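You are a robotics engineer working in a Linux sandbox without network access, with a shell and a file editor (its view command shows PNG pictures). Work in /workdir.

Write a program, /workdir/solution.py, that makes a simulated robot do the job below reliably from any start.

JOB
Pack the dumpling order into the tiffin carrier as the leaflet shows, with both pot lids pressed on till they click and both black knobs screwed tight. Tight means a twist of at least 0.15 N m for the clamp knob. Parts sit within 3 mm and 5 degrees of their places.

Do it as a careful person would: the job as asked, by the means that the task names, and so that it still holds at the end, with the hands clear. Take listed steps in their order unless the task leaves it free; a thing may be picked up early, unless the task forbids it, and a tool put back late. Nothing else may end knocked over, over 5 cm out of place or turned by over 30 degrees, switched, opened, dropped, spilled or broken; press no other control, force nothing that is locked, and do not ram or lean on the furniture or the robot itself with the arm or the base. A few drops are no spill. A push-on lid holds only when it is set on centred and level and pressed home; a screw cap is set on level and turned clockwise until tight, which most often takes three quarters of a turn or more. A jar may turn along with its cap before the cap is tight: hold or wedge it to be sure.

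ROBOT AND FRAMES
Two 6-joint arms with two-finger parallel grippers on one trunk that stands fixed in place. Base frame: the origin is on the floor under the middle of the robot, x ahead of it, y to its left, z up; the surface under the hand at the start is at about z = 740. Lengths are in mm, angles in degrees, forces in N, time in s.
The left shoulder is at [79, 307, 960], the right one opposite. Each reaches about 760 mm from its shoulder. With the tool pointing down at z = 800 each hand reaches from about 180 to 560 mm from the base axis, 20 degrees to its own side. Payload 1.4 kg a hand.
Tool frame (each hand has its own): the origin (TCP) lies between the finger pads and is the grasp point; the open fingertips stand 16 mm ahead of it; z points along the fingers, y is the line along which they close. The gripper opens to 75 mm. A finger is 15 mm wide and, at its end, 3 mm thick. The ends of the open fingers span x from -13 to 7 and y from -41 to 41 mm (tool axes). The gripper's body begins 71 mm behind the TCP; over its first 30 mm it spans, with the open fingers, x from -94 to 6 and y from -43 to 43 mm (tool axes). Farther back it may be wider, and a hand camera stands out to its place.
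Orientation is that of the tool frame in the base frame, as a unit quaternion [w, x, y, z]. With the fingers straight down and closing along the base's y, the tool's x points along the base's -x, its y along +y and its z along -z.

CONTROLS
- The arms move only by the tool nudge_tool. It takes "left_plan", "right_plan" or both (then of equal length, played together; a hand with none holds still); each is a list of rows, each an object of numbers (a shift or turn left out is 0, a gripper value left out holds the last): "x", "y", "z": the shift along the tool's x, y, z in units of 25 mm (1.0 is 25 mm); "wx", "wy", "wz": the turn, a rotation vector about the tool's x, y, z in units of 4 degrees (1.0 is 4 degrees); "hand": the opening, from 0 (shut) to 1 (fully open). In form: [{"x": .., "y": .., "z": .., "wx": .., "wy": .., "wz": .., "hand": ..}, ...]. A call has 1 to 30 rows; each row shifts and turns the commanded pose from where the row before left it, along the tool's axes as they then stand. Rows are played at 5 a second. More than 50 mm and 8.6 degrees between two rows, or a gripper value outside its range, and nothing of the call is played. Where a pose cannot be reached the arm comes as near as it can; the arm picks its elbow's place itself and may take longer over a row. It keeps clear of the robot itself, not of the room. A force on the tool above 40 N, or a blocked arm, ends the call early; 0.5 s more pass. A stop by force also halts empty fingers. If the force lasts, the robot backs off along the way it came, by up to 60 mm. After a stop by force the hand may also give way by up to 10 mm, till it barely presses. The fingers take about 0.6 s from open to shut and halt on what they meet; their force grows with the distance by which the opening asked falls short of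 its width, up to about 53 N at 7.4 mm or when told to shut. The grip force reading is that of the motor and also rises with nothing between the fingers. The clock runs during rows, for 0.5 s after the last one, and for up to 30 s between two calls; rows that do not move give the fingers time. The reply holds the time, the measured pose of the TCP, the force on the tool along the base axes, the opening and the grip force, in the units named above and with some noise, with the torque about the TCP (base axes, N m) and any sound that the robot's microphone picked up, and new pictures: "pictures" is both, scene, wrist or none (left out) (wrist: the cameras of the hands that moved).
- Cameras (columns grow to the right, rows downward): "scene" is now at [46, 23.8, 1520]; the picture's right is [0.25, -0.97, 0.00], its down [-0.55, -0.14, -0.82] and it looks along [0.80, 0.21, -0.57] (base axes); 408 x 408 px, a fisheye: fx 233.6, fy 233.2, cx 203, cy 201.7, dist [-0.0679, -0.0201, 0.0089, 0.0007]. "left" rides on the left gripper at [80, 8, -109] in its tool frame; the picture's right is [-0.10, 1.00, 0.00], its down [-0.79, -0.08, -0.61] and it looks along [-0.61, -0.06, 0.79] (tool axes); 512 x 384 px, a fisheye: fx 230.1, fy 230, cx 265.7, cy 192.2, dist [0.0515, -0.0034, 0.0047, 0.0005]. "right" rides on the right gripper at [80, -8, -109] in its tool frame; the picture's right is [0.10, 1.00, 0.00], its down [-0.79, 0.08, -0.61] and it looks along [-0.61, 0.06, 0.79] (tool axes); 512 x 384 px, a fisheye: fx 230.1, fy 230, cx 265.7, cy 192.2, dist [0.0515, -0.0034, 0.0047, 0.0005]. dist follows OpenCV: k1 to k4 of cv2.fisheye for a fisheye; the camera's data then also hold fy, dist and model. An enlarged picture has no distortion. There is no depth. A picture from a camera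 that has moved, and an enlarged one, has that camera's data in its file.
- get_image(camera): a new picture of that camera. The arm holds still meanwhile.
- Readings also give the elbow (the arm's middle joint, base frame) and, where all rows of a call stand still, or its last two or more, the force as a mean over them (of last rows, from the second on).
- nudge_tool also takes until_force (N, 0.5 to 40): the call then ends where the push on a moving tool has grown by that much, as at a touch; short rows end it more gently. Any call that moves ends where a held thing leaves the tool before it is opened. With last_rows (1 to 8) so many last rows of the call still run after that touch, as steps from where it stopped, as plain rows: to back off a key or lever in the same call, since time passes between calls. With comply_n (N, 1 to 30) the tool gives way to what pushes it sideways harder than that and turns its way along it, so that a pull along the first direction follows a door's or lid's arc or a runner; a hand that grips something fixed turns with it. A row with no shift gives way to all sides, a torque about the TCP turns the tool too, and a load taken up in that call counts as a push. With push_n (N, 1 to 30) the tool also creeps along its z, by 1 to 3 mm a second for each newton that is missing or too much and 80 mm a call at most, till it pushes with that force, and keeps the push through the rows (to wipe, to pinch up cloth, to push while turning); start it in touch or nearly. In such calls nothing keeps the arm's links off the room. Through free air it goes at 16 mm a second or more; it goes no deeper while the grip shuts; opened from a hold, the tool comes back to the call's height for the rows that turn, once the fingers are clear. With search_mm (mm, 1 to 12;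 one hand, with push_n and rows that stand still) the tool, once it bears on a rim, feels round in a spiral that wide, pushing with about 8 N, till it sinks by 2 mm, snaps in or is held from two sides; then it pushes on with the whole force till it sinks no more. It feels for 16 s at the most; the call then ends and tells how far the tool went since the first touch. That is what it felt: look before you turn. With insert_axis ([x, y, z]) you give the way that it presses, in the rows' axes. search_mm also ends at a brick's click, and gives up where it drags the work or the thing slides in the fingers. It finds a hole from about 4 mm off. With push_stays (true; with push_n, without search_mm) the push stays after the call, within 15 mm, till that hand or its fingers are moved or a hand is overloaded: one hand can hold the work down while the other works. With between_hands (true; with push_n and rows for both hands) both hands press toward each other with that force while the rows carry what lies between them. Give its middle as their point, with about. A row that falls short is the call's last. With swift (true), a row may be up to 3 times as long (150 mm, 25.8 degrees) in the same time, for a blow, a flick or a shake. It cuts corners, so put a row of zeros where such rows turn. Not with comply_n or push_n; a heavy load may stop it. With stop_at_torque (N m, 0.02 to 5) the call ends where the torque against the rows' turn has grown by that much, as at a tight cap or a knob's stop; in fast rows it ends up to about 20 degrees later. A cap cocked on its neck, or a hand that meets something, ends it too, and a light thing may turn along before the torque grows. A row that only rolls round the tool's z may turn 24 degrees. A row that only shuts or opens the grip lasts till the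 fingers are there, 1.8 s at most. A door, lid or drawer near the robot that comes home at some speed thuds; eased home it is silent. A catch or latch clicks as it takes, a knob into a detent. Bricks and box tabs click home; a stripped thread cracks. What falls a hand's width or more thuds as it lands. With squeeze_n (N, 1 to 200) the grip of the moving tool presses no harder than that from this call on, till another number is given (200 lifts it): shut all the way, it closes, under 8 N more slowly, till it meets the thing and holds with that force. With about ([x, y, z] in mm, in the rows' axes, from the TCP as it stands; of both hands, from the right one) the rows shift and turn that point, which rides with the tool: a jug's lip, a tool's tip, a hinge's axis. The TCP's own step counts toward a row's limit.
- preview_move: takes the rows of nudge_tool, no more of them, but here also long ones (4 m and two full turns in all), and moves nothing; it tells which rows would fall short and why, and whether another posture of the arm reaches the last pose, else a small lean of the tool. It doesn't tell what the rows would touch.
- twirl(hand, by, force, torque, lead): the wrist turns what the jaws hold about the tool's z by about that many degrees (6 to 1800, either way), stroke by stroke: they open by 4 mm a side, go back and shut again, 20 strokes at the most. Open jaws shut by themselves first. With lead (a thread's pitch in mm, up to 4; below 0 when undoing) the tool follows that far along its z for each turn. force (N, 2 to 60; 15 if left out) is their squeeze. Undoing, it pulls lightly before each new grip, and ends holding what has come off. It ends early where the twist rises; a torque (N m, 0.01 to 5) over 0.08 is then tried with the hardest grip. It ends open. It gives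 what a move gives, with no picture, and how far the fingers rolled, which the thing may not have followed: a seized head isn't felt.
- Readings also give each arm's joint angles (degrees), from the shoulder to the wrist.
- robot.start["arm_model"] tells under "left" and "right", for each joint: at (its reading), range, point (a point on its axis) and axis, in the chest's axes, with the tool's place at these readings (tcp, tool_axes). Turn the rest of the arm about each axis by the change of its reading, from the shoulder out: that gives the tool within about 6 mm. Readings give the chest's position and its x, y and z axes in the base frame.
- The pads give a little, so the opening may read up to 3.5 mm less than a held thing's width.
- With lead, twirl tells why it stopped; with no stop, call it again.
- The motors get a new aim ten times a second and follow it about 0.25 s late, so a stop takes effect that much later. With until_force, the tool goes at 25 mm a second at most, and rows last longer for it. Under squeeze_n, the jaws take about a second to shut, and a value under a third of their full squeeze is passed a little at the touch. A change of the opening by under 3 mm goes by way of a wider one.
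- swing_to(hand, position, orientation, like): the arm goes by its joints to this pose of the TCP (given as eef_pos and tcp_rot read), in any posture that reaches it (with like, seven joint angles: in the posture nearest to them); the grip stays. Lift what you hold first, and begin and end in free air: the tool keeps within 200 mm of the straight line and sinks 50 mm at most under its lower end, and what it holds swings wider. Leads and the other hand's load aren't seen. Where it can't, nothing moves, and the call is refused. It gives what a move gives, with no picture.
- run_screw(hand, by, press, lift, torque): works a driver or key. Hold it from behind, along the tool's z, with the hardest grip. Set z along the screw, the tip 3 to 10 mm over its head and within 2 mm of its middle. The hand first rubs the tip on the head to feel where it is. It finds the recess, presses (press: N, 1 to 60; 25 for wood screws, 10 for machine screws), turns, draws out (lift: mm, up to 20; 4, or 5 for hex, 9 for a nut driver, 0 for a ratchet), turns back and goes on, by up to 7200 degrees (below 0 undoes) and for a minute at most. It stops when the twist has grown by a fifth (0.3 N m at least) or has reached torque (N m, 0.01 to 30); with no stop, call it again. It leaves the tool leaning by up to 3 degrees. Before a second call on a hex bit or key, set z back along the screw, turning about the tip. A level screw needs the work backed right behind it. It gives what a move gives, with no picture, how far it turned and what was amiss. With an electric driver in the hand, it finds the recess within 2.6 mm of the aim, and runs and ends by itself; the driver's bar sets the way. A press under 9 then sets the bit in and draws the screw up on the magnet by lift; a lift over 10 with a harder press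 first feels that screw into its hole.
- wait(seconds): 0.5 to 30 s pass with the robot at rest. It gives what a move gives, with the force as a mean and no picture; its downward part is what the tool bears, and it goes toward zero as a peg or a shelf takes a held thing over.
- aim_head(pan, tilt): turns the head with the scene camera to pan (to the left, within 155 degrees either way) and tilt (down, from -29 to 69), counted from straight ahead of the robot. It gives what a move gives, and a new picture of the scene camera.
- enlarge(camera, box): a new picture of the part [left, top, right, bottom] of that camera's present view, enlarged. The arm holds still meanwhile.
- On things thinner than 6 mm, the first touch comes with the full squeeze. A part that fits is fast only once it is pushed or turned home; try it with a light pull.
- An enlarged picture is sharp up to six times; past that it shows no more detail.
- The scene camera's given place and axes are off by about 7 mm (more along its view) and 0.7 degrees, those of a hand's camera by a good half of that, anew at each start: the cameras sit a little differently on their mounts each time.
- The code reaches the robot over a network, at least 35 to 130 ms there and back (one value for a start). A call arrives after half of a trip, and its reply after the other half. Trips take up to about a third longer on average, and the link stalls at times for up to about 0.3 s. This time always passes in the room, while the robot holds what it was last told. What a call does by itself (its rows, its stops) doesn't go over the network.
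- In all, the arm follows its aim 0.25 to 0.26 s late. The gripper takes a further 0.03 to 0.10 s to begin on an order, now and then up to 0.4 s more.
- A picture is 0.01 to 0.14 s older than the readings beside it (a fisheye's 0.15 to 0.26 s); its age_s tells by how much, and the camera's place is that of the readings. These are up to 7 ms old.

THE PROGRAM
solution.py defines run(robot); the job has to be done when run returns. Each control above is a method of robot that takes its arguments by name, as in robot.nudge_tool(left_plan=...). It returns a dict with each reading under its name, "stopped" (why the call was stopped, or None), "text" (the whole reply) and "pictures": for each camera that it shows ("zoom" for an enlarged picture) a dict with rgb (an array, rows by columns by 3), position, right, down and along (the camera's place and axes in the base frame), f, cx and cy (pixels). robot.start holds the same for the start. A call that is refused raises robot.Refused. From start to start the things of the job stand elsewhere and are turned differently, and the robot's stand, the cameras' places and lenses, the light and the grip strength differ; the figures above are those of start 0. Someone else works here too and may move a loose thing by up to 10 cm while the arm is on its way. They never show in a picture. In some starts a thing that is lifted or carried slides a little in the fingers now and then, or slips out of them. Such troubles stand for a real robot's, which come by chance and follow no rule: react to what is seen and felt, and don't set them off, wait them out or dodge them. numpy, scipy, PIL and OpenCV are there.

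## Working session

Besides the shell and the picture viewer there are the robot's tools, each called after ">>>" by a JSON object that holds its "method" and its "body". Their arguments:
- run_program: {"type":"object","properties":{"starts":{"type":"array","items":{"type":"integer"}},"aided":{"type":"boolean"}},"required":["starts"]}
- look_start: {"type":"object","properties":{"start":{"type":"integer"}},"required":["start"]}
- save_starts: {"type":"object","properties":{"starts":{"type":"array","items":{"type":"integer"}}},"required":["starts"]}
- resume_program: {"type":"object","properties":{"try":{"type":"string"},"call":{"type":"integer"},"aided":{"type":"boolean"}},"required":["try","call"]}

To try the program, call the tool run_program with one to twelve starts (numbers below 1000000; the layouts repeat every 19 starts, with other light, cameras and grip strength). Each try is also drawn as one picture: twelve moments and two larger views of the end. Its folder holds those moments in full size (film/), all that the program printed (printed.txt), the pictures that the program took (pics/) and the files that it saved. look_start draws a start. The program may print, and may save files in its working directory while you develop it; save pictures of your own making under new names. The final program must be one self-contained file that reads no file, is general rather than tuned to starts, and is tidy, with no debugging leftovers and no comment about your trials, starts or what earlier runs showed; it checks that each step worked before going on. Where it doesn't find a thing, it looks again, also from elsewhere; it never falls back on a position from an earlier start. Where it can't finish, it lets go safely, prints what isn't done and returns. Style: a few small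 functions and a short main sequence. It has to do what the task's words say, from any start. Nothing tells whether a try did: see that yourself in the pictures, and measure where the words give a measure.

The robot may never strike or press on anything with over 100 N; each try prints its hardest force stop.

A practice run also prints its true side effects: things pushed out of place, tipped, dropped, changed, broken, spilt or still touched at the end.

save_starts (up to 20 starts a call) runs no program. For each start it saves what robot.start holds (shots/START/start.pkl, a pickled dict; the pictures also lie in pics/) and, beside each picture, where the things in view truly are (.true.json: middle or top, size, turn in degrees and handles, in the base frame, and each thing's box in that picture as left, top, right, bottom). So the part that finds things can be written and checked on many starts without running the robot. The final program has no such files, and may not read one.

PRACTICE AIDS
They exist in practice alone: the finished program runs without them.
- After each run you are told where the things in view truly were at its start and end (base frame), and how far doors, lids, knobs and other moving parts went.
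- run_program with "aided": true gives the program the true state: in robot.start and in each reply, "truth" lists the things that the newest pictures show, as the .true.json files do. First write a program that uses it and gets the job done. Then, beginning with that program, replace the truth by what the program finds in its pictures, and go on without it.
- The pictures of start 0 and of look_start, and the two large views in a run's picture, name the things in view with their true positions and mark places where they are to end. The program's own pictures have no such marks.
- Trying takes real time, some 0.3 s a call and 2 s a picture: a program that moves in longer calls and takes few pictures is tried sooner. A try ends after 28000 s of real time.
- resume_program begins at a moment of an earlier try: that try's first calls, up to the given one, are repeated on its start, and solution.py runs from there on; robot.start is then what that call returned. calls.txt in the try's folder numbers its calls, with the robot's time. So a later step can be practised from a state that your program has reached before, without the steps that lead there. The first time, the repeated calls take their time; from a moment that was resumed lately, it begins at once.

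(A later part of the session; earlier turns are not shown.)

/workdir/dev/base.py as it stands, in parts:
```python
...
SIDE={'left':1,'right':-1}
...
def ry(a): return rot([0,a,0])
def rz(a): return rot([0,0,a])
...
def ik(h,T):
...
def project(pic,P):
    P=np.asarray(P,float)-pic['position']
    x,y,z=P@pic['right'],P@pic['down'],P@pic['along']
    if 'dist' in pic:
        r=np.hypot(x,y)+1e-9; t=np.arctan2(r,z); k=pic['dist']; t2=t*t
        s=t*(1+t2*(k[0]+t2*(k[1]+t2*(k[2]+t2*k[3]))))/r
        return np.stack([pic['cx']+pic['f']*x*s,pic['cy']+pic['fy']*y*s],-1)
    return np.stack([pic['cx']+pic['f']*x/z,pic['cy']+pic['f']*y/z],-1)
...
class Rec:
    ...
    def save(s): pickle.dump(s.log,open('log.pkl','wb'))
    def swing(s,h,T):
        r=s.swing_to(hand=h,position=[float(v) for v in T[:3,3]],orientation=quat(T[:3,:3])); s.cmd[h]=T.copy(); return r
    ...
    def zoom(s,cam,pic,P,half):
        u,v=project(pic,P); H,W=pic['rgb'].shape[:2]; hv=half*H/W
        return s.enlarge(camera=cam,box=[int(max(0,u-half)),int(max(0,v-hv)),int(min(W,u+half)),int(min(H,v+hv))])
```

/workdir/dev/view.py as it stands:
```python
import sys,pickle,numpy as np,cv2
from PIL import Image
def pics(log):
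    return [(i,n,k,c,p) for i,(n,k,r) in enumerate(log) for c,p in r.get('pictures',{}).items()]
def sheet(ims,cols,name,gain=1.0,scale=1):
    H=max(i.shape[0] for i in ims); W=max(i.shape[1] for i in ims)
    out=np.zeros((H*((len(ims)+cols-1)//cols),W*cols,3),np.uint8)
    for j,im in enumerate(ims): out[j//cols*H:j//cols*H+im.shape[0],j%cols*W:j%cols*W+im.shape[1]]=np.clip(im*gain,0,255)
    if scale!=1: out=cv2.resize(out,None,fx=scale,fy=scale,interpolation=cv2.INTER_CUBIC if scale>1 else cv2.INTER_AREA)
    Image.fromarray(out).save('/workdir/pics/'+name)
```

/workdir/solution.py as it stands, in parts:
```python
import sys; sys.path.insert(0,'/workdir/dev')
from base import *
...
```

View /workdir/pics/a.png

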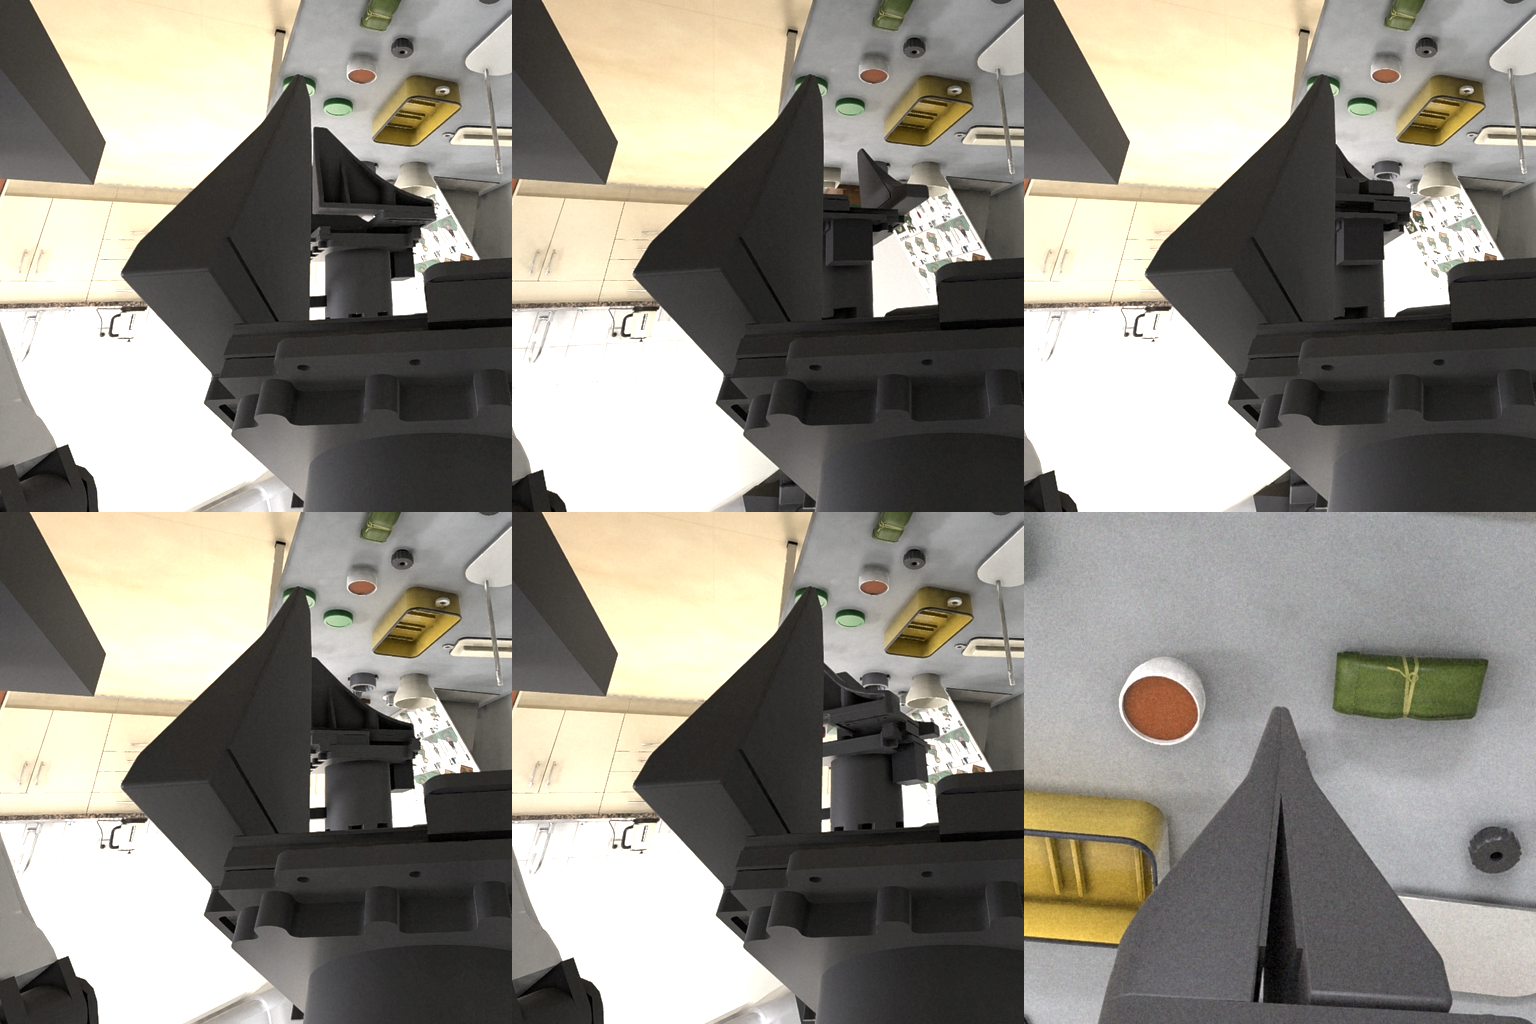

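View /workdir/pics/b.png

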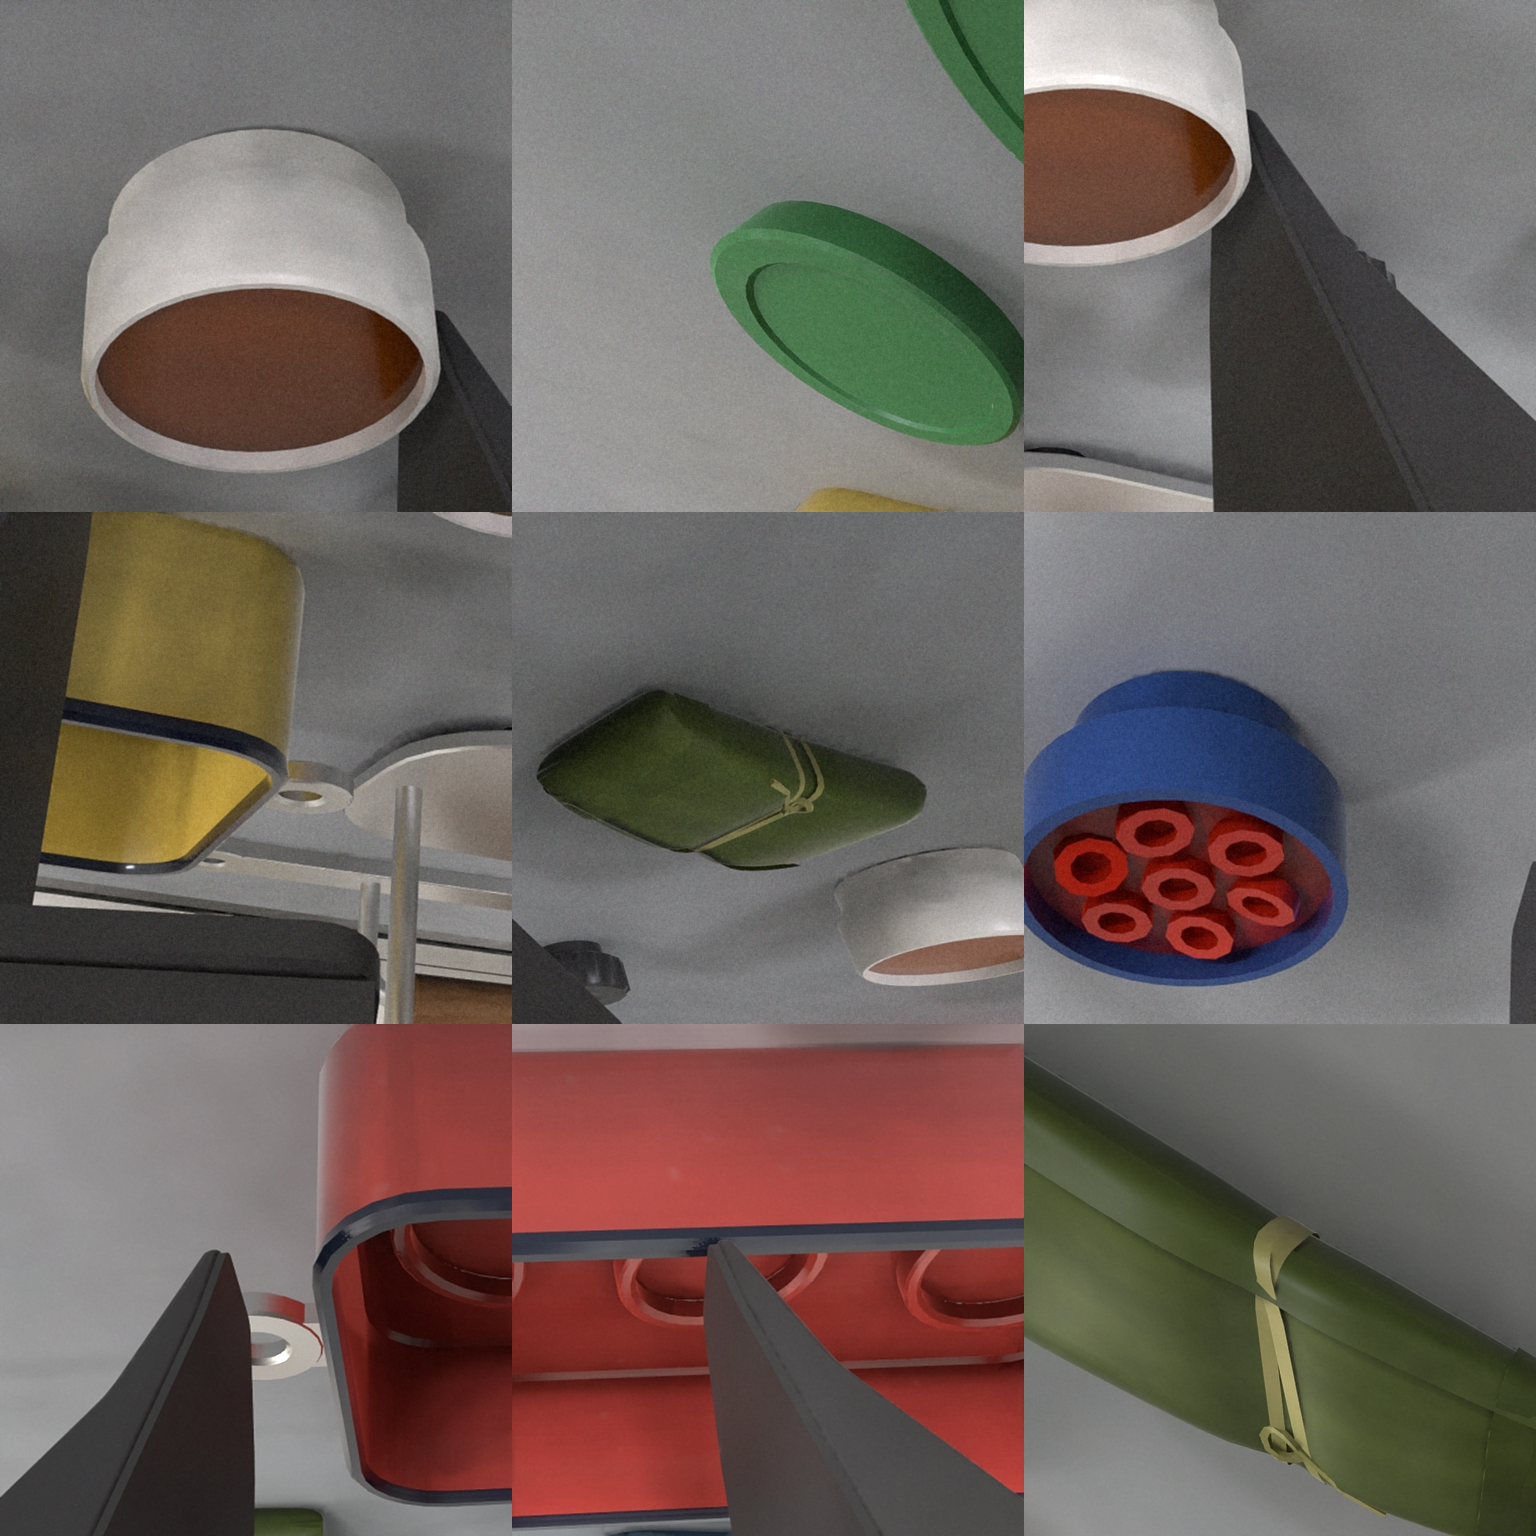

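```bash
mkdir -p /workdir/src; cd /workdir; cat > src/a_geometry.py <<'E'
"""Packs the dumpling order into the tiffin carrier, in the leaflet's order."""
import itertools

import cv2
import numpy as np
from scipy import ndimage
from scipy.spatial import ConvexHull
from scipy.spatial.transform import Rotation

# ---------------------------------------------------------------- geometry (mm, degrees)

TABLE = 740.0
UP = np.array([0.0, 0.0, 1.0])
DOWN = np.diag([-1.0, 1.0, -1.0])       # tool axes with the fingers straight down


def rot(*vector):
    return Rotation.from_rotvec(np.ravel(vector).astype(float), degrees=True).as_matrix()


def rotvec(R):
    return Rotation.from_matrix(R[:3, :3]).as_rotvec(degrees=True)


def pose(p=(0, 0, 0), R=np.eye(3)):
    T = np.eye(4)
    T[:3, :3], T[:3, 3] = R, p
    return T


def flat(x, y, z, yaw=0.0):
    return pose((x, y, z), rot(0, 0, yaw))


def inv(T):
    return pose(-T[:3, :3].T @ T[:3, 3], T[:3, :3].T)


def apply(T, points):
    return np.asarray(points) @ T[:3, :3].T + T[:3, 3]


def shifted(T, shift, turn=(0, 0, 0)):
    """T shifted along, and turned on the spot about, the base axes."""
    return pose(T[:3, 3] + shift, rot(turn) @ T[:3, :3])


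def gap(A, B):
    """The shift and turn (base axes) that take pose A to pose B."""
    return np.r_[B[:3, 3] - A[:3, 3], rotvec(B[:3, :3] @ A[:3, :3].T)]


def unit(v):
    return v / (np.linalg.norm(v, axis=-1, keepdims=True) + 1e-12)


def wrap(angle, period=360):
    return (angle + period / 2) % period - period / 2


def yaw_of(T):
    return np.degrees(np.arctan2(T[1, 0], T[0, 0]))


def tilt_of(T):
    return np.degrees(np.arccos(np.clip(T[2, 2], -1, 1)))


E
cat > src/b_shapes.py <<'E'
# ---------------------------------------------------------------- the shapes of the parts

# How an edge shows: its inner side has a hue (centre, half width, least saturation) or a brightness.
HUES = {"red": (0, 13, .35), "sauce": (20, 11, .4), "wood": (25, 10, .35), "yellow": (47, 11, .35),
        "leaf": (82, 22, .3), "green": (134, 20, .3), "blue": (207, 14, .3), "navy": (224, 14, .4),
        "cream": (47, 25, .07)}
LOOKS = list(HUES) + ["light", "dark", "any"]


def outline(length, width, radius, z, x=0.0, steps=9):
    """Points round a level rectangle with rounded corners, anticlockwise."""
    points = []
    for k, (sx, sy) in enumerate([(1, 1), (-1, 1), (-1, -1), (1, -1)]):
        a = np.radians(90 * k + np.linspace(0, 90, steps))
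        points.append(np.c_[x + sx * (length / 2 - radius) + radius * np.cos(a),
                            sy * (width / 2 - radius) + radius * np.sin(a), np.full(steps, z)])
    return np.vstack(points)


def circle(diameter, z, x=0.0):
    a = np.radians(np.arange(0, 360, 10))
    return np.c_[x + diameter / 2 * np.cos(a), diameter / 2 * np.sin(a), np.full(len(a), z)]


def turned(*profile, x=0.0):
    return np.vstack([circle(diameter, z, x) for diameter, z in profile])


def box(xs, ys, zs):
    return np.array(list(itertools.product(xs, ys, zs)), float)


class Shape:
    """Convex blocks (for hiding and clearance) and sampled edges (for matching with pictures)."""

    def __init__(self, period=180):
        self.period = period            # turn after which it looks the same; 0 for a round thing
        self.blocks, self.corners = [], np.zeros((0, 3))
        self.edges = np.zeros((0, 15))  # point, tangent, two normals, tube radius, is a ring, look

    def _edge(self, a, b, n1, n2, radius, ring, look):
        count = max(1, round(np.linalg.norm(b - a) / 2.5))
        rest = np.r_[unit(b - a), n1, n2, radius, ring, LOOKS.index(look)]
        return [np.r_[a + (b - a) * (k + .5) / count, rest] for k in range(count)]

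    def block(self, points):
        planes = np.unique(ConvexHull(points).equations.round(4), axis=0)
        middle = (points.min(0) + points.max(0)) / 2
        self.blocks.append((planes, middle, np.linalg.norm(points - middle, axis=1).max()))
        self.corners = np.vstack([self.corners, points])
        return self

    def contour(self, points, look, below=np.inf):
        """The silhouette of the points' convex hull, from wherever it is seen."""
        hull, rows = ConvexHull(points), []
        for face, neighbours in enumerate(hull.neighbors):
            for k, other in enumerate(neighbours):
                n1, n2 = hull.equations[face, :3], hull.equations[other, :3]
                if other > face and n1 @ n2 < .9999:
                    rows += self._edge(*points[np.delete(hull.simplices[face], k)], n1, n2, 0, 0, look)
        self.edges = np.vstack([self.edges] + [row for row in rows if row[2] < below])
        return self

    def body(self, points, look):
        return self.block(points).contour(points, look)

    def ring(self, points, look, side=1, radius=0.0):
        """A level loop seen from above; what has the look lies inside it (side 1) or outside (-1)."""
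        rows = []
        for a, b in zip(points, np.roll(points, -1, 0)):
            rows += self._edge(a, b, UP, side * np.cross(unit(b - a), UP), radius, 1, look)
        self.edges = np.vstack([self.edges] + rows)
        return self


ROD = 96.0                              # from the middle to a rod, an eye or a hole
ROD_TOP, PLATE, TIN_HEIGHT, TIN_FLOOR, EYE_TOP = 151.0, 3.0, 36.0, 2.0, 32.0


def with_eyes(shape, diameter, low, high):
    for x in (-ROD, ROD):
        shape.body(turned((diameter, low), (diameter, high), x=x), "light")
    return shape


def tin_shape(colour):
    shape = Shape().block(box((-84, 84), (-41, 41), (0, TIN_FLOOR)))
    for s in (-1, 1):
        shape.block(box((-76, 76), (39.5 * s, 42 * s), (0, 36))).block(box((82.5 * s, 85 * s), (-33, 33), (0, 36)))
        for t in (-1, 1):
            shape.block(np.array([(x * s, y * t, z) for z in (0, 36)
                                  for x, y in ((76, 39.5), (82.5, 33), (85, 33), (76, 42))]))
    shape.contour(np.vstack([outline(169, 83, 14, z) for z in (0.3, 34)]), colour, below=30)
    rim = outline(167.2, 81.2, 13, 34.6)
    shape.ring(rim, colour, 1, -1.4).ring(rim, "dark", 1, 1.4)
    return with_eyes(shape, 18, EYE_TOP - 3, EYE_TOP)


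def frame_shape():
    shape = Shape().block(np.vstack([outline(212, 80, 30, z, steps=4) for z in (0, PLATE)]))
    shape.ring(outline(212, 80, 30, PLATE), "light")
    for x in (-ROD, ROD):
        rod = turned((6, PLATE), (6, ROD_TOP - 3), (3, ROD_TOP), x=x)
        shape.block(rod[::3]).contour(rod, "any")
    return shape


def cover_shape():
    shape = Shape().block(np.vstack([outline(170, 84, 14, z, steps=3) for z in (0, 3)]))
    shape.block(box((-75, 75), (-12, 12), (3, 14)))
    shape.ring(outline(167.2, 81.2, 13, 3), "light").ring(outline(167.2, 81.2, 13, 1.5), "dark", 1, 1.4)
    return with_eyes(shape, 18, 0, 3)


def handle_shape():
    shape = Shape().block(box((-88, 88), (-9, 9), (0, 3))).block(box((-51, 51), (-3, 3), (3, 40)))
    shape.contour(box((-86, 86), (-9, 9), (0, 3)), "light")
    shape.body(turned((14, -36), (14, 36))[:, ::-1] + (0, 0, 37), "wood")
    for x in (-ROD, ROD):
        shape.ring(circle(8, 3, x), "light", -1)
    return with_eyes(shape, 20, 0, 3)


def parcel_shape():
    layers = [(62, 20, 3, 0), (67, 27, 3, 4), (68, 28, 3, 8), (66, 26, 3, 12), (56, 16, 3, 16)]
    shape = Shape().block(np.vstack([outline(*layer, steps=2) for layer in layers[::2]]))
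    return shape.contour(np.vstack([outline(*layer, steps=3) for layer in layers]), "leaf")


SHAPES = {
    "frame": frame_shape(), "blue tin": tin_shape("blue"), "yellow tin": tin_shape("yellow"),
    "red tin": tin_shape("red"), "cover": cover_shape(), "handle": handle_shape(), "parcel": parcel_shape(),
    "pot": Shape(0).body(turned((34, 0), (34, 9)), "light").body(turned((38, 10), (38, 22)), "light")
                   .ring(circle(35, 20), "sauce"),
    "dish": Shape(0).body(turned((27, 0), (27, 9)), "navy").body(turned((35, 9), (35, 20)), "navy"),
    "lid": Shape(0).body(turned((43, 0), (45, 8.5), (44, 10)), "green"),
    "knob": Shape(0).body(turned((14, 0), (14, 5)), "dark").body(turned((24, 5), (24, 15)), "dark"),
}


def hand_shape(width):
    """The gripper in its tool frame, opened to this width."""
    shape = Shape().block(box((-94, 8), (-46, 46), (-101, -68))).block(box((-74, -14), (-30, 30), (-175, -101)))
    for s in (-1, 1):
        tip, knee, root = box((-7, 6), (0, 3), [16]), box((-22, 7), (0, 9), [-15]), box((-70, 8), (0, 30), [-66])
        for piece in (np.vstack([tip, knee]), np.vstack([knee, root])):
            shape.block((piece + (0, width / 2, 0)) * (1, s, 1))
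    return shape


class Thing:
    """A part, hand or camera, with its pose relative to what carries it (None: the room)."""

    def __init__(self, kind, T, parent=None):
        self.kind, self.shape, self.parent, self.local = kind, SHAPES.get(kind), None, T
        self.attach(parent)

    @property
    def T(self):
        return self.parent.T @ self.local if self.parent else self.local

    @T.setter
    def T(self, T):
        self.local = inv(self.parent.T) @ T if self.parent else T

    @property
    def at(self):
        return self.T[:3, 3]

    def attach(self, parent):
        T = self.T
        self.parent = parent
        self.T = T

    def rides_on(self, other):
        return self is other or bool(self.parent and self.parent.rides_on(other))

    def hides(self, points, eye, margin=-0.8):
        """Which of the points it hides from the eye."""
        back = inv(self.T)
        points, eye = apply(back, points), apply(back, eye)
        rays, hidden = eye - points, np.zeros(len(points), bool)
        for planes, middle, radius in self.shape.blocks:
            t = np.clip(((middle - points) * rays).sum(1) / (rays * rays).sum(1), 0, 1)
            near = np.flatnonzero(np.linalg.norm(points + t[:, None] * rays - middle, axis=1) < radius + margin + 1)
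            if len(near):
                out = points[near] @ planes[:, :3].T + planes[:, 3] - margin
                rate = rays[near] @ planes[:, :3].T + 1e-12
                enter = np.where(rate < 0, -out / rate, 0).max(1)
                hidden[near] |= enter < np.where(rate > 0, -out / rate, 1).min(1)
        return hidden

    def distance(self, points):
        """About how far each point lies outside it."""
        points = apply(inv(self.T), points)
        return np.min([(points @ planes[:, :3].T + planes[:, 3]).max(1) for planes, _, _ in self.shape.blocks], 0)


E
cat > src/c_vision.py <<'E'
# ---------------------------------------------------------------- matching shapes with pictures

def camera_pose(picture):
    return pose(picture["position"], Rotation.from_matrix(
        np.c_[picture["right"], picture["down"], picture["along"]]).as_matrix())


def has_hue(hsv, look):
    """0 to 1: how well colours agree with a hue of HUES."""
    centre, width, saturation = HUES[look]
    return np.clip(1.5 - abs(wrap(hsv[..., 0] - centre)) / width, 0, 1) * np.clip(
        (hsv[..., 1] / saturation - .7) / .6, 0, 1)


class View:
    """A picture, white-balanced and scaled to its grey, and the camera that took it."""

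    def __init__(self, picture, camera):
        self.camera, self.dist = camera, picture.get("dist")
        self.f = np.array([picture["f"], picture.get("fy", picture["f"])])
        self.centre = np.array([picture["cx"], picture["cy"]])
        rgb = cv2.GaussianBlur(picture["rgb"].astype(np.float32), (0, 0), .7)
        some = rgb[::4, ::4].reshape(-1, 3)
        greys = some[(np.ptp(some, axis=1) < .2 * some.max(1)) & (some.max(1) > 70)]
        self.rgb = rgb / np.float32(np.median(greys, 0) if len(greys) > 200 else 120)
        self.size = np.array(rgb.shape[1::-1])

    def pixels(self, points):
        x, y, z = np.moveaxis(apply(inv(self.camera.T), points), -1, 0)
        scale = 1 / np.maximum(z, 1e-3)
        if self.dist is not None:
            r = np.hypot(x, y) + 1e-9
            t = np.arctan2(r, z)
            scale = t * np.polyval([*self.dist[::-1], 1], t * t) / r
        return np.stack([x * scale, y * scale], -1) * self.f + self.centre

    def shows(self, points, border=4):
        uv = self.pixels(points)
        ahead = unit(apply(inv(self.camera.T), points))[..., 2] > .5
        return ahead & (uv > border).all(-1) & (uv < self.size - border).all(-1)

    def colours(self, uv):
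        uv = uv.astype(np.float32)
        return cv2.remap(self.rgb, uv[..., 0], uv[..., 1], cv2.INTER_LINEAR, borderMode=cv2.BORDER_REPLICATE)

    def edges(self, thing, others):
        """The thing's visible edge samples: points and outward normals (in its own frame), and looks."""
        e, eye = thing.shape.edges, apply(inv(thing.T), self.camera.at)
        sight = unit(eye - e[:, :3])
        facing1, facing2 = (sight * e[:, 6:9]).sum(1), (sight * e[:, 9:12]).sum(1)
        keep = np.where(e[:, 13] > 0, facing1 > .15, facing1 * facing2 < 0)
        e, sight = e[keep], sight[keep]
        normals = unit(np.cross(e[:, 3:6], sight))
        normals *= np.sign((normals * (e[:, 9:12] + e[:, 6:9] * (1 - e[:, 13:14]))).sum(1))[:, None]
        points = e[:, :3] + e[:, 12:13] * normals
        world = apply(thing.T, points)
        keep = self.shows(world)
        for other in others:
            if keep.any():
                keep[keep] = ~other.hides(world[keep], self.camera.at, -1.2 if other is thing else other.margin)
        return points[keep], normals[keep], e[keep, 14].astype(int)

    def match(self, points, normals, looks, reach):
        """Seeks each edge within reach (mm) along its normal: its offset in mm, its clarity, and px per mm."""
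        uv = self.pixels(points)
        along = np.cross(normals, unit(points - self.camera.at))
        tangent, step = unit(self.pixels(points + along) - uv), self.pixels(points + normals) - uv
        across = tangent[:, ::-1] * (1, -1)
        scale = (step * across).sum(1)
        across, scale = across * np.sign(scale)[:, None], abs(scale)
        reach = np.clip(reach * scale, 1.5, 60)
        half = int(reach.max()) + 4
        offsets = np.arange(-half, half + 1.0)
        line = uv[:, None] + offsets[None, :, None] * across[:, None]
        rgb = sum(self.colours(line + k * tangent[:, None]) for k in (-1.2, 0, 1.2)) / 3
        fall = (rgb[:, 1:-3] - rgb[:, 3:-1]) / (.5 + rgb[:, 2:-2].max(-1, keepdims=True))
        score, hsv = np.linalg.norm(fall, axis=-1) / 1.73, cv2.cvtColor(rgb, cv2.COLOR_RGB2HSV)
        for index in np.unique(looks):
            rows, look = looks == index, LOOKS[index]
            if look in HUES:
                hue = has_hue(hsv[rows], look)
                score[rows] *= 2 * np.clip(hue[:, :-4] - hue[:, 4:], 0, .5) ** 1
            elif look != "any":
                brighter = hsv[rows, 1:-3, 2] > hsv[rows, 3:-1, 2]
                score[rows] *= brighter == (look == "light")
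        offsets = offsets[2:-2]
        peaks = (score[:, 1:-1] >= score[:, :-2]) & (score[:, 1:-1] > score[:, 2:])
        near = np.exp(-(offsets[1:-1] / reach[:, None]) ** 2) * (abs(offsets[1:-1]) <= reach[:, None])
        rated = np.sqrt(np.minimum(score[:, 1:-1], .25)) * peaks * near
        rows, best = np.arange(len(uv)), rated.argmax(1) + 1
        a, b, c = score[rows, best - 1], score[rows, best], score[rows, best + 1]
        offset = offsets[best] + np.clip((a - c) / np.minimum(2 * (a - 2 * b + c), -1e-9), -.5, .5)
        return offset / scale, np.clip(b / .03 - .7, 0, 1) * (rated.max(1) > 0), scale


def fit(views, things, others, free, reach=6.0):
    """Moves the free things, hands and cameras till the things' edges agree with the views.

    free maps each to how far it may be off: [x, y, z, turn about x, y, z]. others may hide edges.
    Returns for each thing the share of its visible edges that were found, and their number.
    """
    nodes = list(free)
    prior = np.concatenate([1 / np.maximum(free[n], 1e-3) ** 2 for n in nodes] or [[]])
    moved, share = np.zeros(len(prior)), {}
    for stage, span in enumerate([reach, reach * .6, reach * .35, max(reach * .15, 1.5), 1.2, 1.0]):
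        if stage % 2 == 0:
            seen = [(view, thing, *view.edges(thing, others)) for view in views for thing in things
                    if view.shows(apply(thing.T, thing.shape.corners[::7]), -30).any()]
        rows, counts = [], {thing: np.zeros(2) for thing in things}
        for view, thing, points, normals, looks in seen:
            if len(points) < 3:
                continue
            points, normals = apply(thing.T, points), normals @ thing.T[:3, :3].T
            offset, clarity, scale = view.match(points, normals, looks, span)
            slopes = [(thing.rides_on(n) - view.camera.rides_on(n))
                      * np.c_[normals, np.radians(np.cross(points - n.at, normals))] for n in nodes]
            noise = np.hypot(.35 / scale, .2)
            rows.append(np.column_stack([offset, clarity, noise] + slopes))
            counts[thing] += (clarity * (abs(offset) < 2 * noise + .2)).sum(), len(points)
        share = {thing: (hit / max(count, 1), count) for thing, (hit, count) in counts.items()}
        if not rows or not nodes:
            continue
        rows = np.vstack(rows)
        offset, clarity, noise, J = rows[:, 0], rows[:, 1], rows[:, 2], rows[:, 3:]
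        step = np.zeros(len(prior))
        for spread in (span, span / 2, span / 4, span / 4):
            spread = np.hypot(noise, spread * .7)
            weight = .2 * clarity / noise ** 2 / (1 + ((offset - J @ step) / spread) ** 2) ** 2
            step = np.linalg.solve(J.T * weight @ J + np.diag(prior), J.T @ (weight * offset) - prior * moved)
        moved += step
        goals = [(n.T, d) for n, d in zip(nodes, step.reshape(-1, 6))]
        for n, (T, d) in zip(nodes, goals):
            goals[nodes.index(n)] = inv(T) @ shifted(T, d[:3], d[3:])
        for n, change in zip(nodes, goals):
            n.local = n.local @ change
    return share


E
cat > dev/load.py <<'E'
import glob,sys,pickle,time,json
sys.path.insert(0,'/workdir/dev')
for f in sorted(glob.glob('/workdir/src/*.py')): exec(compile(open(f).read(),f,'exec'))
from view import *
np.set_printoptions(precision=2,suppress=True,linewidth=170)
def overlay(view,things,others,scale=2,gain=130):
    im=cv2.resize(np.clip(view.rgb*gain,0,255).astype(np.uint8),None,fx=scale,fy=scale,interpolation=cv2.INTER_CUBIC)
    for t in things:
        p,n,l=view.edges(t,others)
        if len(p)==0: continue
        W=apply(t.T,p); off,cl,sc=view.match(W,n@t.T[:3,:3].T,l,1.5)
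        for uv,o,c,s in zip(view.pixels(W),off,cl,sc):
            ok=c>.5 and abs(o)<2*np.hypot(.35/s,.2)+.2
            cv2.circle(im,tuple((((uv+.5)*scale-.5)*16).astype(int)),14,(0,255,255) if ok else (255,0,255),-1,cv2.LINE_AA,4)
    return im
def from_truth(truth):
    out=[]
    for t in truth:
        n=t['name']; c=t['centre']
        k={'carrier frame':'frame','steamed leaf parcel':'parcel','sauce tin':'red tin','sauce pot':'pot','chilli dish':'dish','tin cover':'cover','carrying handle':'handle','sauce pot lid':'lid','parcel tin':'blue tin' if c[1]>100 else 'yellow tin'}.get(n,n)
        out.append(Thing(k,flat(c[0],c[1],t['foot_top_z'][0],t['yaw'])))
    return out
E
sed -i 's/^    """A part, hand or camera, with its pose relative to what carries it (None: the room)."""/&\n    margin = 0.7                        # how far round it edges count as hidden/' src/b_shapes.py
cat > dev/t1.py <<'E'
from load import *
L=pickle.load(open('/workdir/runs/006_start0/log.pkl','rb')); P=pics(L)
things=from_truth(L[0][2]['truth'])
cam=Thing('cam',camera_pose(P[3][4])); C0=cam.T.copy()
views=[View(P[j][4],cam) for j in range(4,20)]
T0=[t.T.copy() for t in things]
t=time.time()
s=fit(views,things,things,{cam:[10,10,10,1,1,1]},25); print(time.time()-t,gap(C0,cam.T))
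s=fit(views,things,things,{cam:[10,10,10,1,1,1],**{t:[.5,.5,.01,.01,.01,.5] for t in things}},4); print(time.time()-t,gap(C0,cam.T))
for t,T in zip(things,T0): print(t.kind,np.array(s[t]),gap(T,t.T))
sheet([overlay(views[j],things,things) for j in [0,5,9,13]],2,'a.png')
E
cd dev; python3 t1.py
```

```text
0.862964391708374 [ 0.58 -2.44 -1.2   0.39  0.27  0.71]
1.9446685314178467 [ 4.98 -3.67  1.28  0.48  0.6   0.7 ]
frame [   0.89 1780.  ] [ 1.05 -0.15  0.    0.   -0.   -0.45]
blue tin [   0.71 1246.  ] [-1.06 -1.27 -0.    0.    0.   -0.01]
parcel [  0.94 332.  ] [-0.77  0.3  -0.   -0.    0.    0.23]
parcel [  0.71 297.  ] [ 0.15  0.22  0.    0.    0.   -0.36]
parcel [  0.83 212.  ] [-0.14 -0.51 -0.   -0.    0.   -0.28]
yellow tin [   0.74 2005.  ] [-0.58  0.5  -0.    0.    0.   -0.28]
parcel [  0.86 241.  ] [ 0.89  0.17  0.   -0.    0.   -0.3 ]
parcel [  0.75 166.  ] [-1.07  0.33 -0.   -0.   -0.   -0.21]
parcel [  0.8 199. ] [ 0.27 -0.16  0.    0.    0.    0.18]
red tin [   0.81 2465.  ] [ 0.35 -0.15  0.    0.    0.   -0.01]
pot [  0.76 195.  ] [-0.12 -0.27 -0.    0.   -0.   -0.01]
pot [  0.71 240.  ] [-0.21 -0.17 -0.    0.   -0.    0.  ]
dish [ 0.87 94.  ] [ 0.54 -0.28  0.    0.    0.    0.  ]
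cover [  0.55 715.  ] [-0.35  0.52 -0.   -0.   -0.   -0.24]
handle [  0.49 739.  ] [ 1.35  0.14  0.   -0.    0.   -0.29]
lid [  0.93 210.  ] [-0.32  0.77 -0.   -0.   -0.    0.  ]
```

View /workdir/pics/a.png

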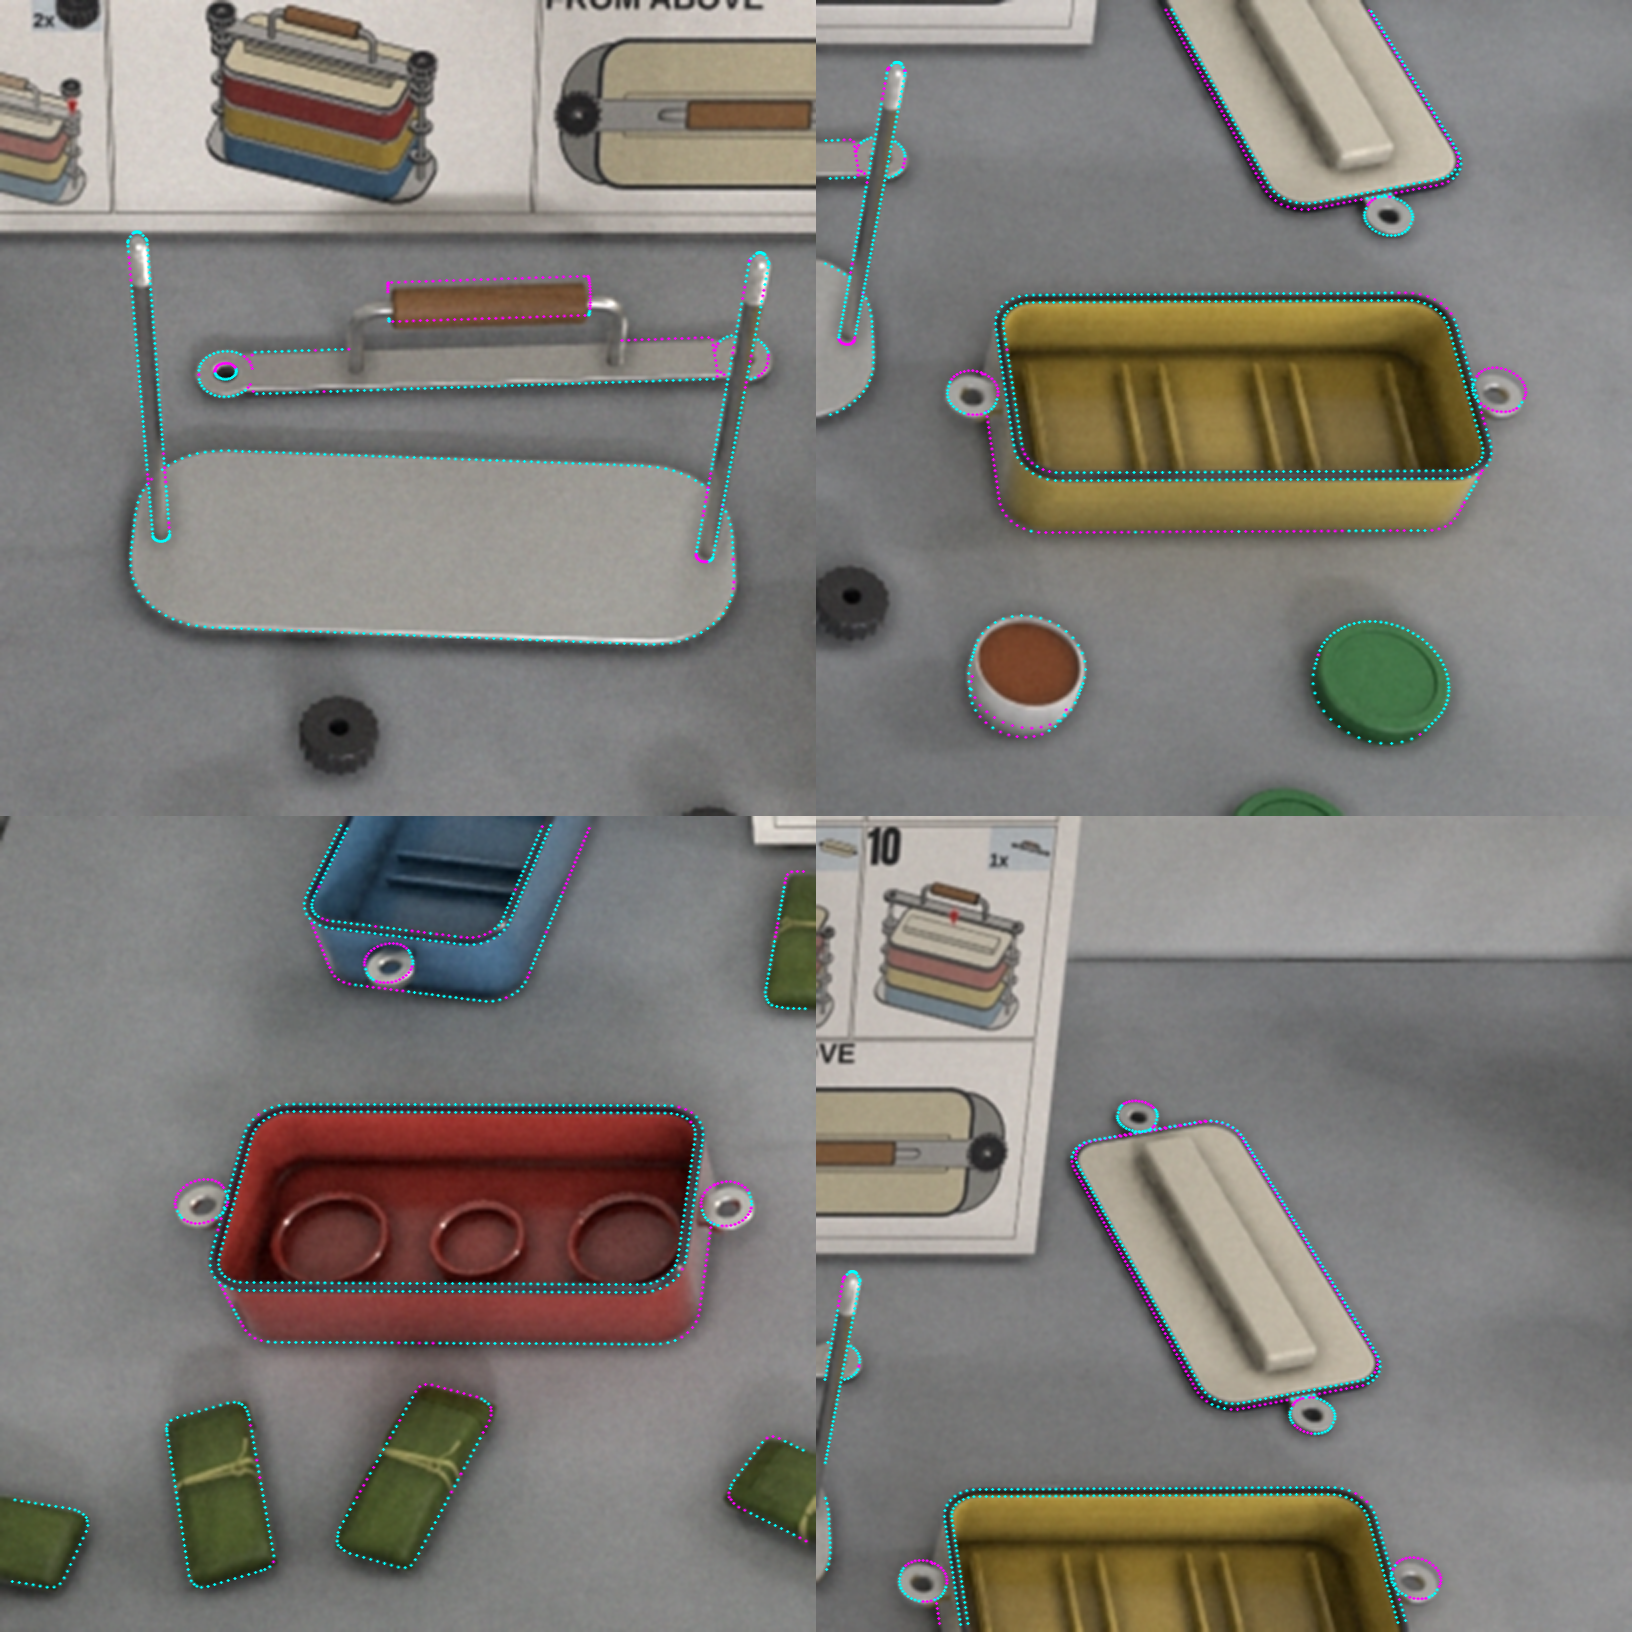

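```bash
cd /workdir; cat > solution.py <<'E'
import sys; sys.path.insert(0,'/workdir/dev')
from base import *
def run(robot):
    R=Rec(robot); rng=np.random.default_rng(1)
    R.swing('right',pose(rz(-40)@DOWN,[220,-500,1000])); R.swing('left',pose(rz(30)@DOWN,[220,450,1000]))
    r=R.aim_head(pan=0,tilt=55); pic=r['pictures']['scene']; truth=r['truth']
    for x in (450,690):
        for y in (-420,-210,0,210,420): R.zoom('scene',pic,[x,y,750],38)
    fr=[t for t in truth if 'frame' in t['name']][0]['centre']
    for h,s in SIDE.items():
        n=0; R.swing(h,pose(DOWN,[400,300*s,930]))
        while n<16:
            p=np.array([rng.uniform(380,620),s*rng.uniform(0,420),rng.uniform(825,900)])
            if abs(p[1]-fr[1])<230 and p[0]>fr[0]-150: p[2]=930
            az=np.degrees(np.arctan2(p[1]-300*s,p[0]-60))
            T=pose(rz(az+rng.uniform(-95,95))@ry(-rng.uniform(0,30))@DOWN,p)
            q,m=ik(h,T)
            if m<8 or abs(q[3])>84 or abs(q[5])>110: continue
            n+=1
            A=R.cmd[h].copy(); A[2,3]=max(A[2,3],930); B=T.copy(); B[2,3]=930
            try:
                R.line(h,A); R.swing(h,B)
            except R.Refused as e:
                print('refused',e); continue
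            R.line(h,T)
            r=R.get_image(camera=h); r['cmd']=T; p=r['pictures'][h]
            c=[t for t in truth if 60<project(p,t['centre'])[0]<450 and 30<project(p,t['centre'])[1]<200 and np.linalg.norm(t['centre']-p['position'])<330]
            R.enlarge(camera=h,box=[160,20,370,230])
            for t in [c[i] for i in rng.permutation(len(c))[:1]]:
                R.zoom(h,p,t['centre'],max(45,230*t['size'][0]*.65/np.linalg.norm(t['centre']-p['position'])))
        A=R.cmd[h].copy(); A[2,3]=960; R.line(h,A)
        R.swing(h,pose(rz(35*s)@DOWN,[220,460*s,1000]))
    R.save()
E
```

```text
(no output)
```

>>> {"method": "run_program", "body": {"starts": [0,17,5], "aided": true}}

```text
start 0: the program ran to its end; ended at 138 s after 203 calls; force stops 0; side effects: none; picture: runs/008_start0/film.png
truly, at the start (base frame, mm): carrier frame middle [628.0, -37.0, 815.0], turned -92.0 degrees; parcel tin middle [786.0, 289.0, 758.0], turned 171.0 degrees; steamed leaf parcel middle [465.0, 326.0, 748.0], turned 20.0 degrees; steamed leaf parcel middle [472.0, 259.0, 748.0], turned -16.0 degrees; steamed leaf parcel middle [460.0, 114.0, 748.0], turned 62.0 degrees; parcel tin middle [580.0, -269.0, 758.0], turned -89.0 degrees; steamed leaf parcel middle [446.0, 405.0, 748.0], turned 81.0 degrees; steamed leaf parcel middle [726.0, 143.0, 748.0], turned 178.0 degrees; steamed leaf parcel middle [452.0, -69.0, 748.0], turned -87.0 degrees; sauce tin middle [573.0, 254.0, 758.0], turned -90.0 degrees; sauce pot middle [465.0, 23.0, 751.0], turned 1.0 degrees; sauce pot middle [469.0, -182.0, 751.0], turned 17.0 degrees; chilli dish middle [435.0, -447.0, 750.0], turned 111.0 degrees; tin cover middle [783.0, -332.0, 747.0],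 turned -166.0 degrees; carrying handle middle [714.0, -58.0, 762.0], turned -87.0 degrees; sauce pot lid middle [472.0, -308.0, 745.0], turned -81.0 degrees
truly, at the end (base frame, mm): carrier frame middle [628.0, -37.0, 815.0], turned -92.0 degrees; parcel tin middle [786.0, 289.0, 758.0], turned 171.0 degrees; steamed leaf parcel middle [465.0, 326.0, 748.0], turned 20.0 degrees; steamed leaf parcel middle [472.0, 259.0, 748.0], turned -16.0 degrees; steamed leaf parcel middle [460.0, 114.0, 748.0], turned 62.0 degrees; parcel tin middle [580.0, -269.0, 758.0], turned -89.0 degrees; steamed leaf parcel middle [446.0, 405.0, 748.0], turned 81.0 degrees; steamed leaf parcel middle [726.0, 143.0, 748.0], turned 178.0 degrees; steamed leaf parcel middle [452.0, -69.0, 748.0], turned -87.0 degrees; sauce tin middle [573.0, 254.0, 758.0], turned -90.0 degrees; sauce pot middle [465.0, 23.0, 751.0], turned 1.0 degrees; sauce pot middle [469.0, -182.0, 751.0], turned 17.0 degrees; chilli dish middle [435.0, -447.0, 750.0], turned 111.0 degrees; tin cover middle [783.0, -332.0, 747.0], turned -166.0 degrees; carrying handle middle [714.0, -58.0, 762.0], turned -87.0 degrees; sauce pot lid middle [472.0, -308.0, 745.0], turned -81.0 degrees
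refused it found no way there; nothing moved
refused it found no way there; nothing moved

start 17: the program ran to its end; ended at 125 s after 205 calls; force stops 0; side effects: none; picture: runs/008_start17/film.png
truly, at the start (base frame, mm): carrier frame middle [534.0, 16.0, 815.0], turned -99.0 degrees; parcel tin middle [595.0, 305.0, 758.0], turned -91.0 degrees; steamed leaf parcel middle [362.0, 462.0, 748.0], turned -40.0 degrees; steamed leaf parcel middle [364.0, 320.0, 748.0], turned -11.0 degrees; steamed leaf parcel middle [550.0, 473.0, 748.0], turned -173.0 degrees; parcel tin middle [443.0, -224.0, 758.0], turned -91.0 degrees; steamed leaf parcel middle [348.0, 201.0, 748.0], turned 0.0 degrees; steamed leaf parcel middle [342.0, 265.0, 748.0], turned 2.0 degrees; steamed leaf parcel middle [423.0, 100.0, 748.0], turned 77.0 degrees; sauce tin middle [470.0, 266.0, 758.0], turned -91.0 degrees; sauce pot middle [360.0, 86.0, 751.0], turned -151.0 degrees; sauce pot middle [331.0, -16.0, 751.0], turned 98.0 degrees; chilli dish middle [376.0, -395.0, 750.0], turned 134.0 degrees; tin cover middle [672.0, -300.0, 747.0], turned 80.0 degrees; carrying handle middle [625.0, 14.0, 762.0], turned 85.0 degrees; sauce pot lid middle [342.0, -146.0, 745.0], turned 80.0 degrees
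truly, at the end (base frame, mm): carrier frame middle [534.0, 16.0, 815.0], turned -99.0 degrees; parcel tin middle [595.0, 305.0, 758.0], turned -91.0 degrees; steamed leaf parcel middle [362.0, 462.0, 748.0], turned -40.0 degrees; steamed leaf parcel middle [364.0, 320.0, 748.0], turned -11.0 degrees; steamed leaf parcel middle [550.0, 473.0, 748.0], turned -173.0 degrees; parcel tin middle [443.0, -224.0, 758.0], turned -91.0 degrees; steamed leaf parcel middle [348.0, 201.0, 748.0], turned 0.0 degrees; steamed leaf parcel middle [342.0, 265.0, 748.0], turned 2.0 degrees; steamed leaf parcel middle [423.0, 100.0, 748.0], turned 77.0 degrees; sauce tin middle [470.0, 266.0, 758.0], turned -91.0 degrees; sauce pot middle [360.0, 86.0, 751.0], turned -151.0 degrees; sauce pot middle [331.0, -16.0, 751.0], turned 98.0 degrees; chilli dish middle [376.0, -395.0, 750.0], turned 134.0 degrees; tin cover middle [672.0, -300.0, 747.0], turned 80.0 degrees; carrying handle middle [625.0, 14.0, 762.0], turned 85.0 degrees; sauce pot lid middle [342.0, -146.0, 745.0], turned 80.0 degrees
refused it found no way there; nothing moved

start 5: the program ran to its end; ended at 129 s after 211 calls; force stops 0; side effects: none; picture: runs/008_start5/film.png
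truly, at the start (base frame, mm): carrier frame middle [553.0, 30.0, 815.0], turned -90.0 degrees; parcel tin middle [649.0, 287.0, 758.0], turned -83.0 degrees; steamed leaf parcel middle [439.0, 490.0, 748.0], turned 88.0 degrees; steamed leaf parcel middle [365.0, 373.0, 748.0], turned -8.0 degrees; steamed leaf parcel middle [400.0, 275.0, 748.0], turned 20.0 degrees; parcel tin middle [493.0, -226.0, 758.0], turned -85.0 degrees; steamed leaf parcel middle [506.0, 181.0, 748.0], turned 12.0 degrees; steamed leaf parcel middle [409.0, 59.0, 748.0], turned 16.0 degrees; steamed leaf parcel middle [406.0, -31.0, 748.0], turned -119.0 degrees; sauce tin middle [517.0, 325.0, 758.0], turned 85.0 degrees; sauce pot middle [681.0, 5.0, 751.0], turned -151.0 degrees; sauce pot middle [383.0, -103.0, 751.0], turned 91.0 degrees; chilli dish middle [482.0, -427.0, 750.0], turned -18.0 degrees; tin cover middle [634.0, -218.0, 747.0], turned -96.0 degrees; carrying handle middle [620.0, 47.0, 762.0], turned 88.0 degrees; sauce pot lid middle [401.0, -165.0, 745.0], turned 95.0 degrees
truly, at the end (base frame, mm): carrier frame middle [553.0, 30.0, 815.0], turned -90.0 degrees; parcel tin middle [649.0, 287.0, 758.0], turned -83.0 degrees; steamed leaf parcel middle [439.0, 490.0, 748.0], turned 88.0 degrees; steamed leaf parcel middle [365.0, 373.0, 748.0], turned -8.0 degrees; steamed leaf parcel middle [400.0, 275.0, 748.0], turned 20.0 degrees; parcel tin middle [493.0, -226.0, 758.0], turned -85.0 degrees; steamed leaf parcel middle [506.0, 181.0, 748.0], turned 12.0 degrees; steamed leaf parcel middle [409.0, 59.0, 748.0], turned 16.0 degrees; steamed leaf parcel middle [406.0, -31.0, 748.0], turned -119.0 degrees; sauce tin middle [517.0, 325.0, 758.0], turned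 85.0 degrees; sauce pot middle [681.0, 5.0, 751.0], turned -151.0 degrees; sauce pot middle [383.0, -103.0, 751.0], turned 91.0 degrees; chilli dish middle [482.0, -427.0, 750.0], turned -18.0 degrees; tin cover middle [634.0, -218.0, 747.0], turned -96.0 degrees; carrying handle middle [620.0, 47.0, 762.0], turned 88.0 degrees; sauce pot lid middle [401.0, -165.0, 745.0], turned 95.0 degrees
```

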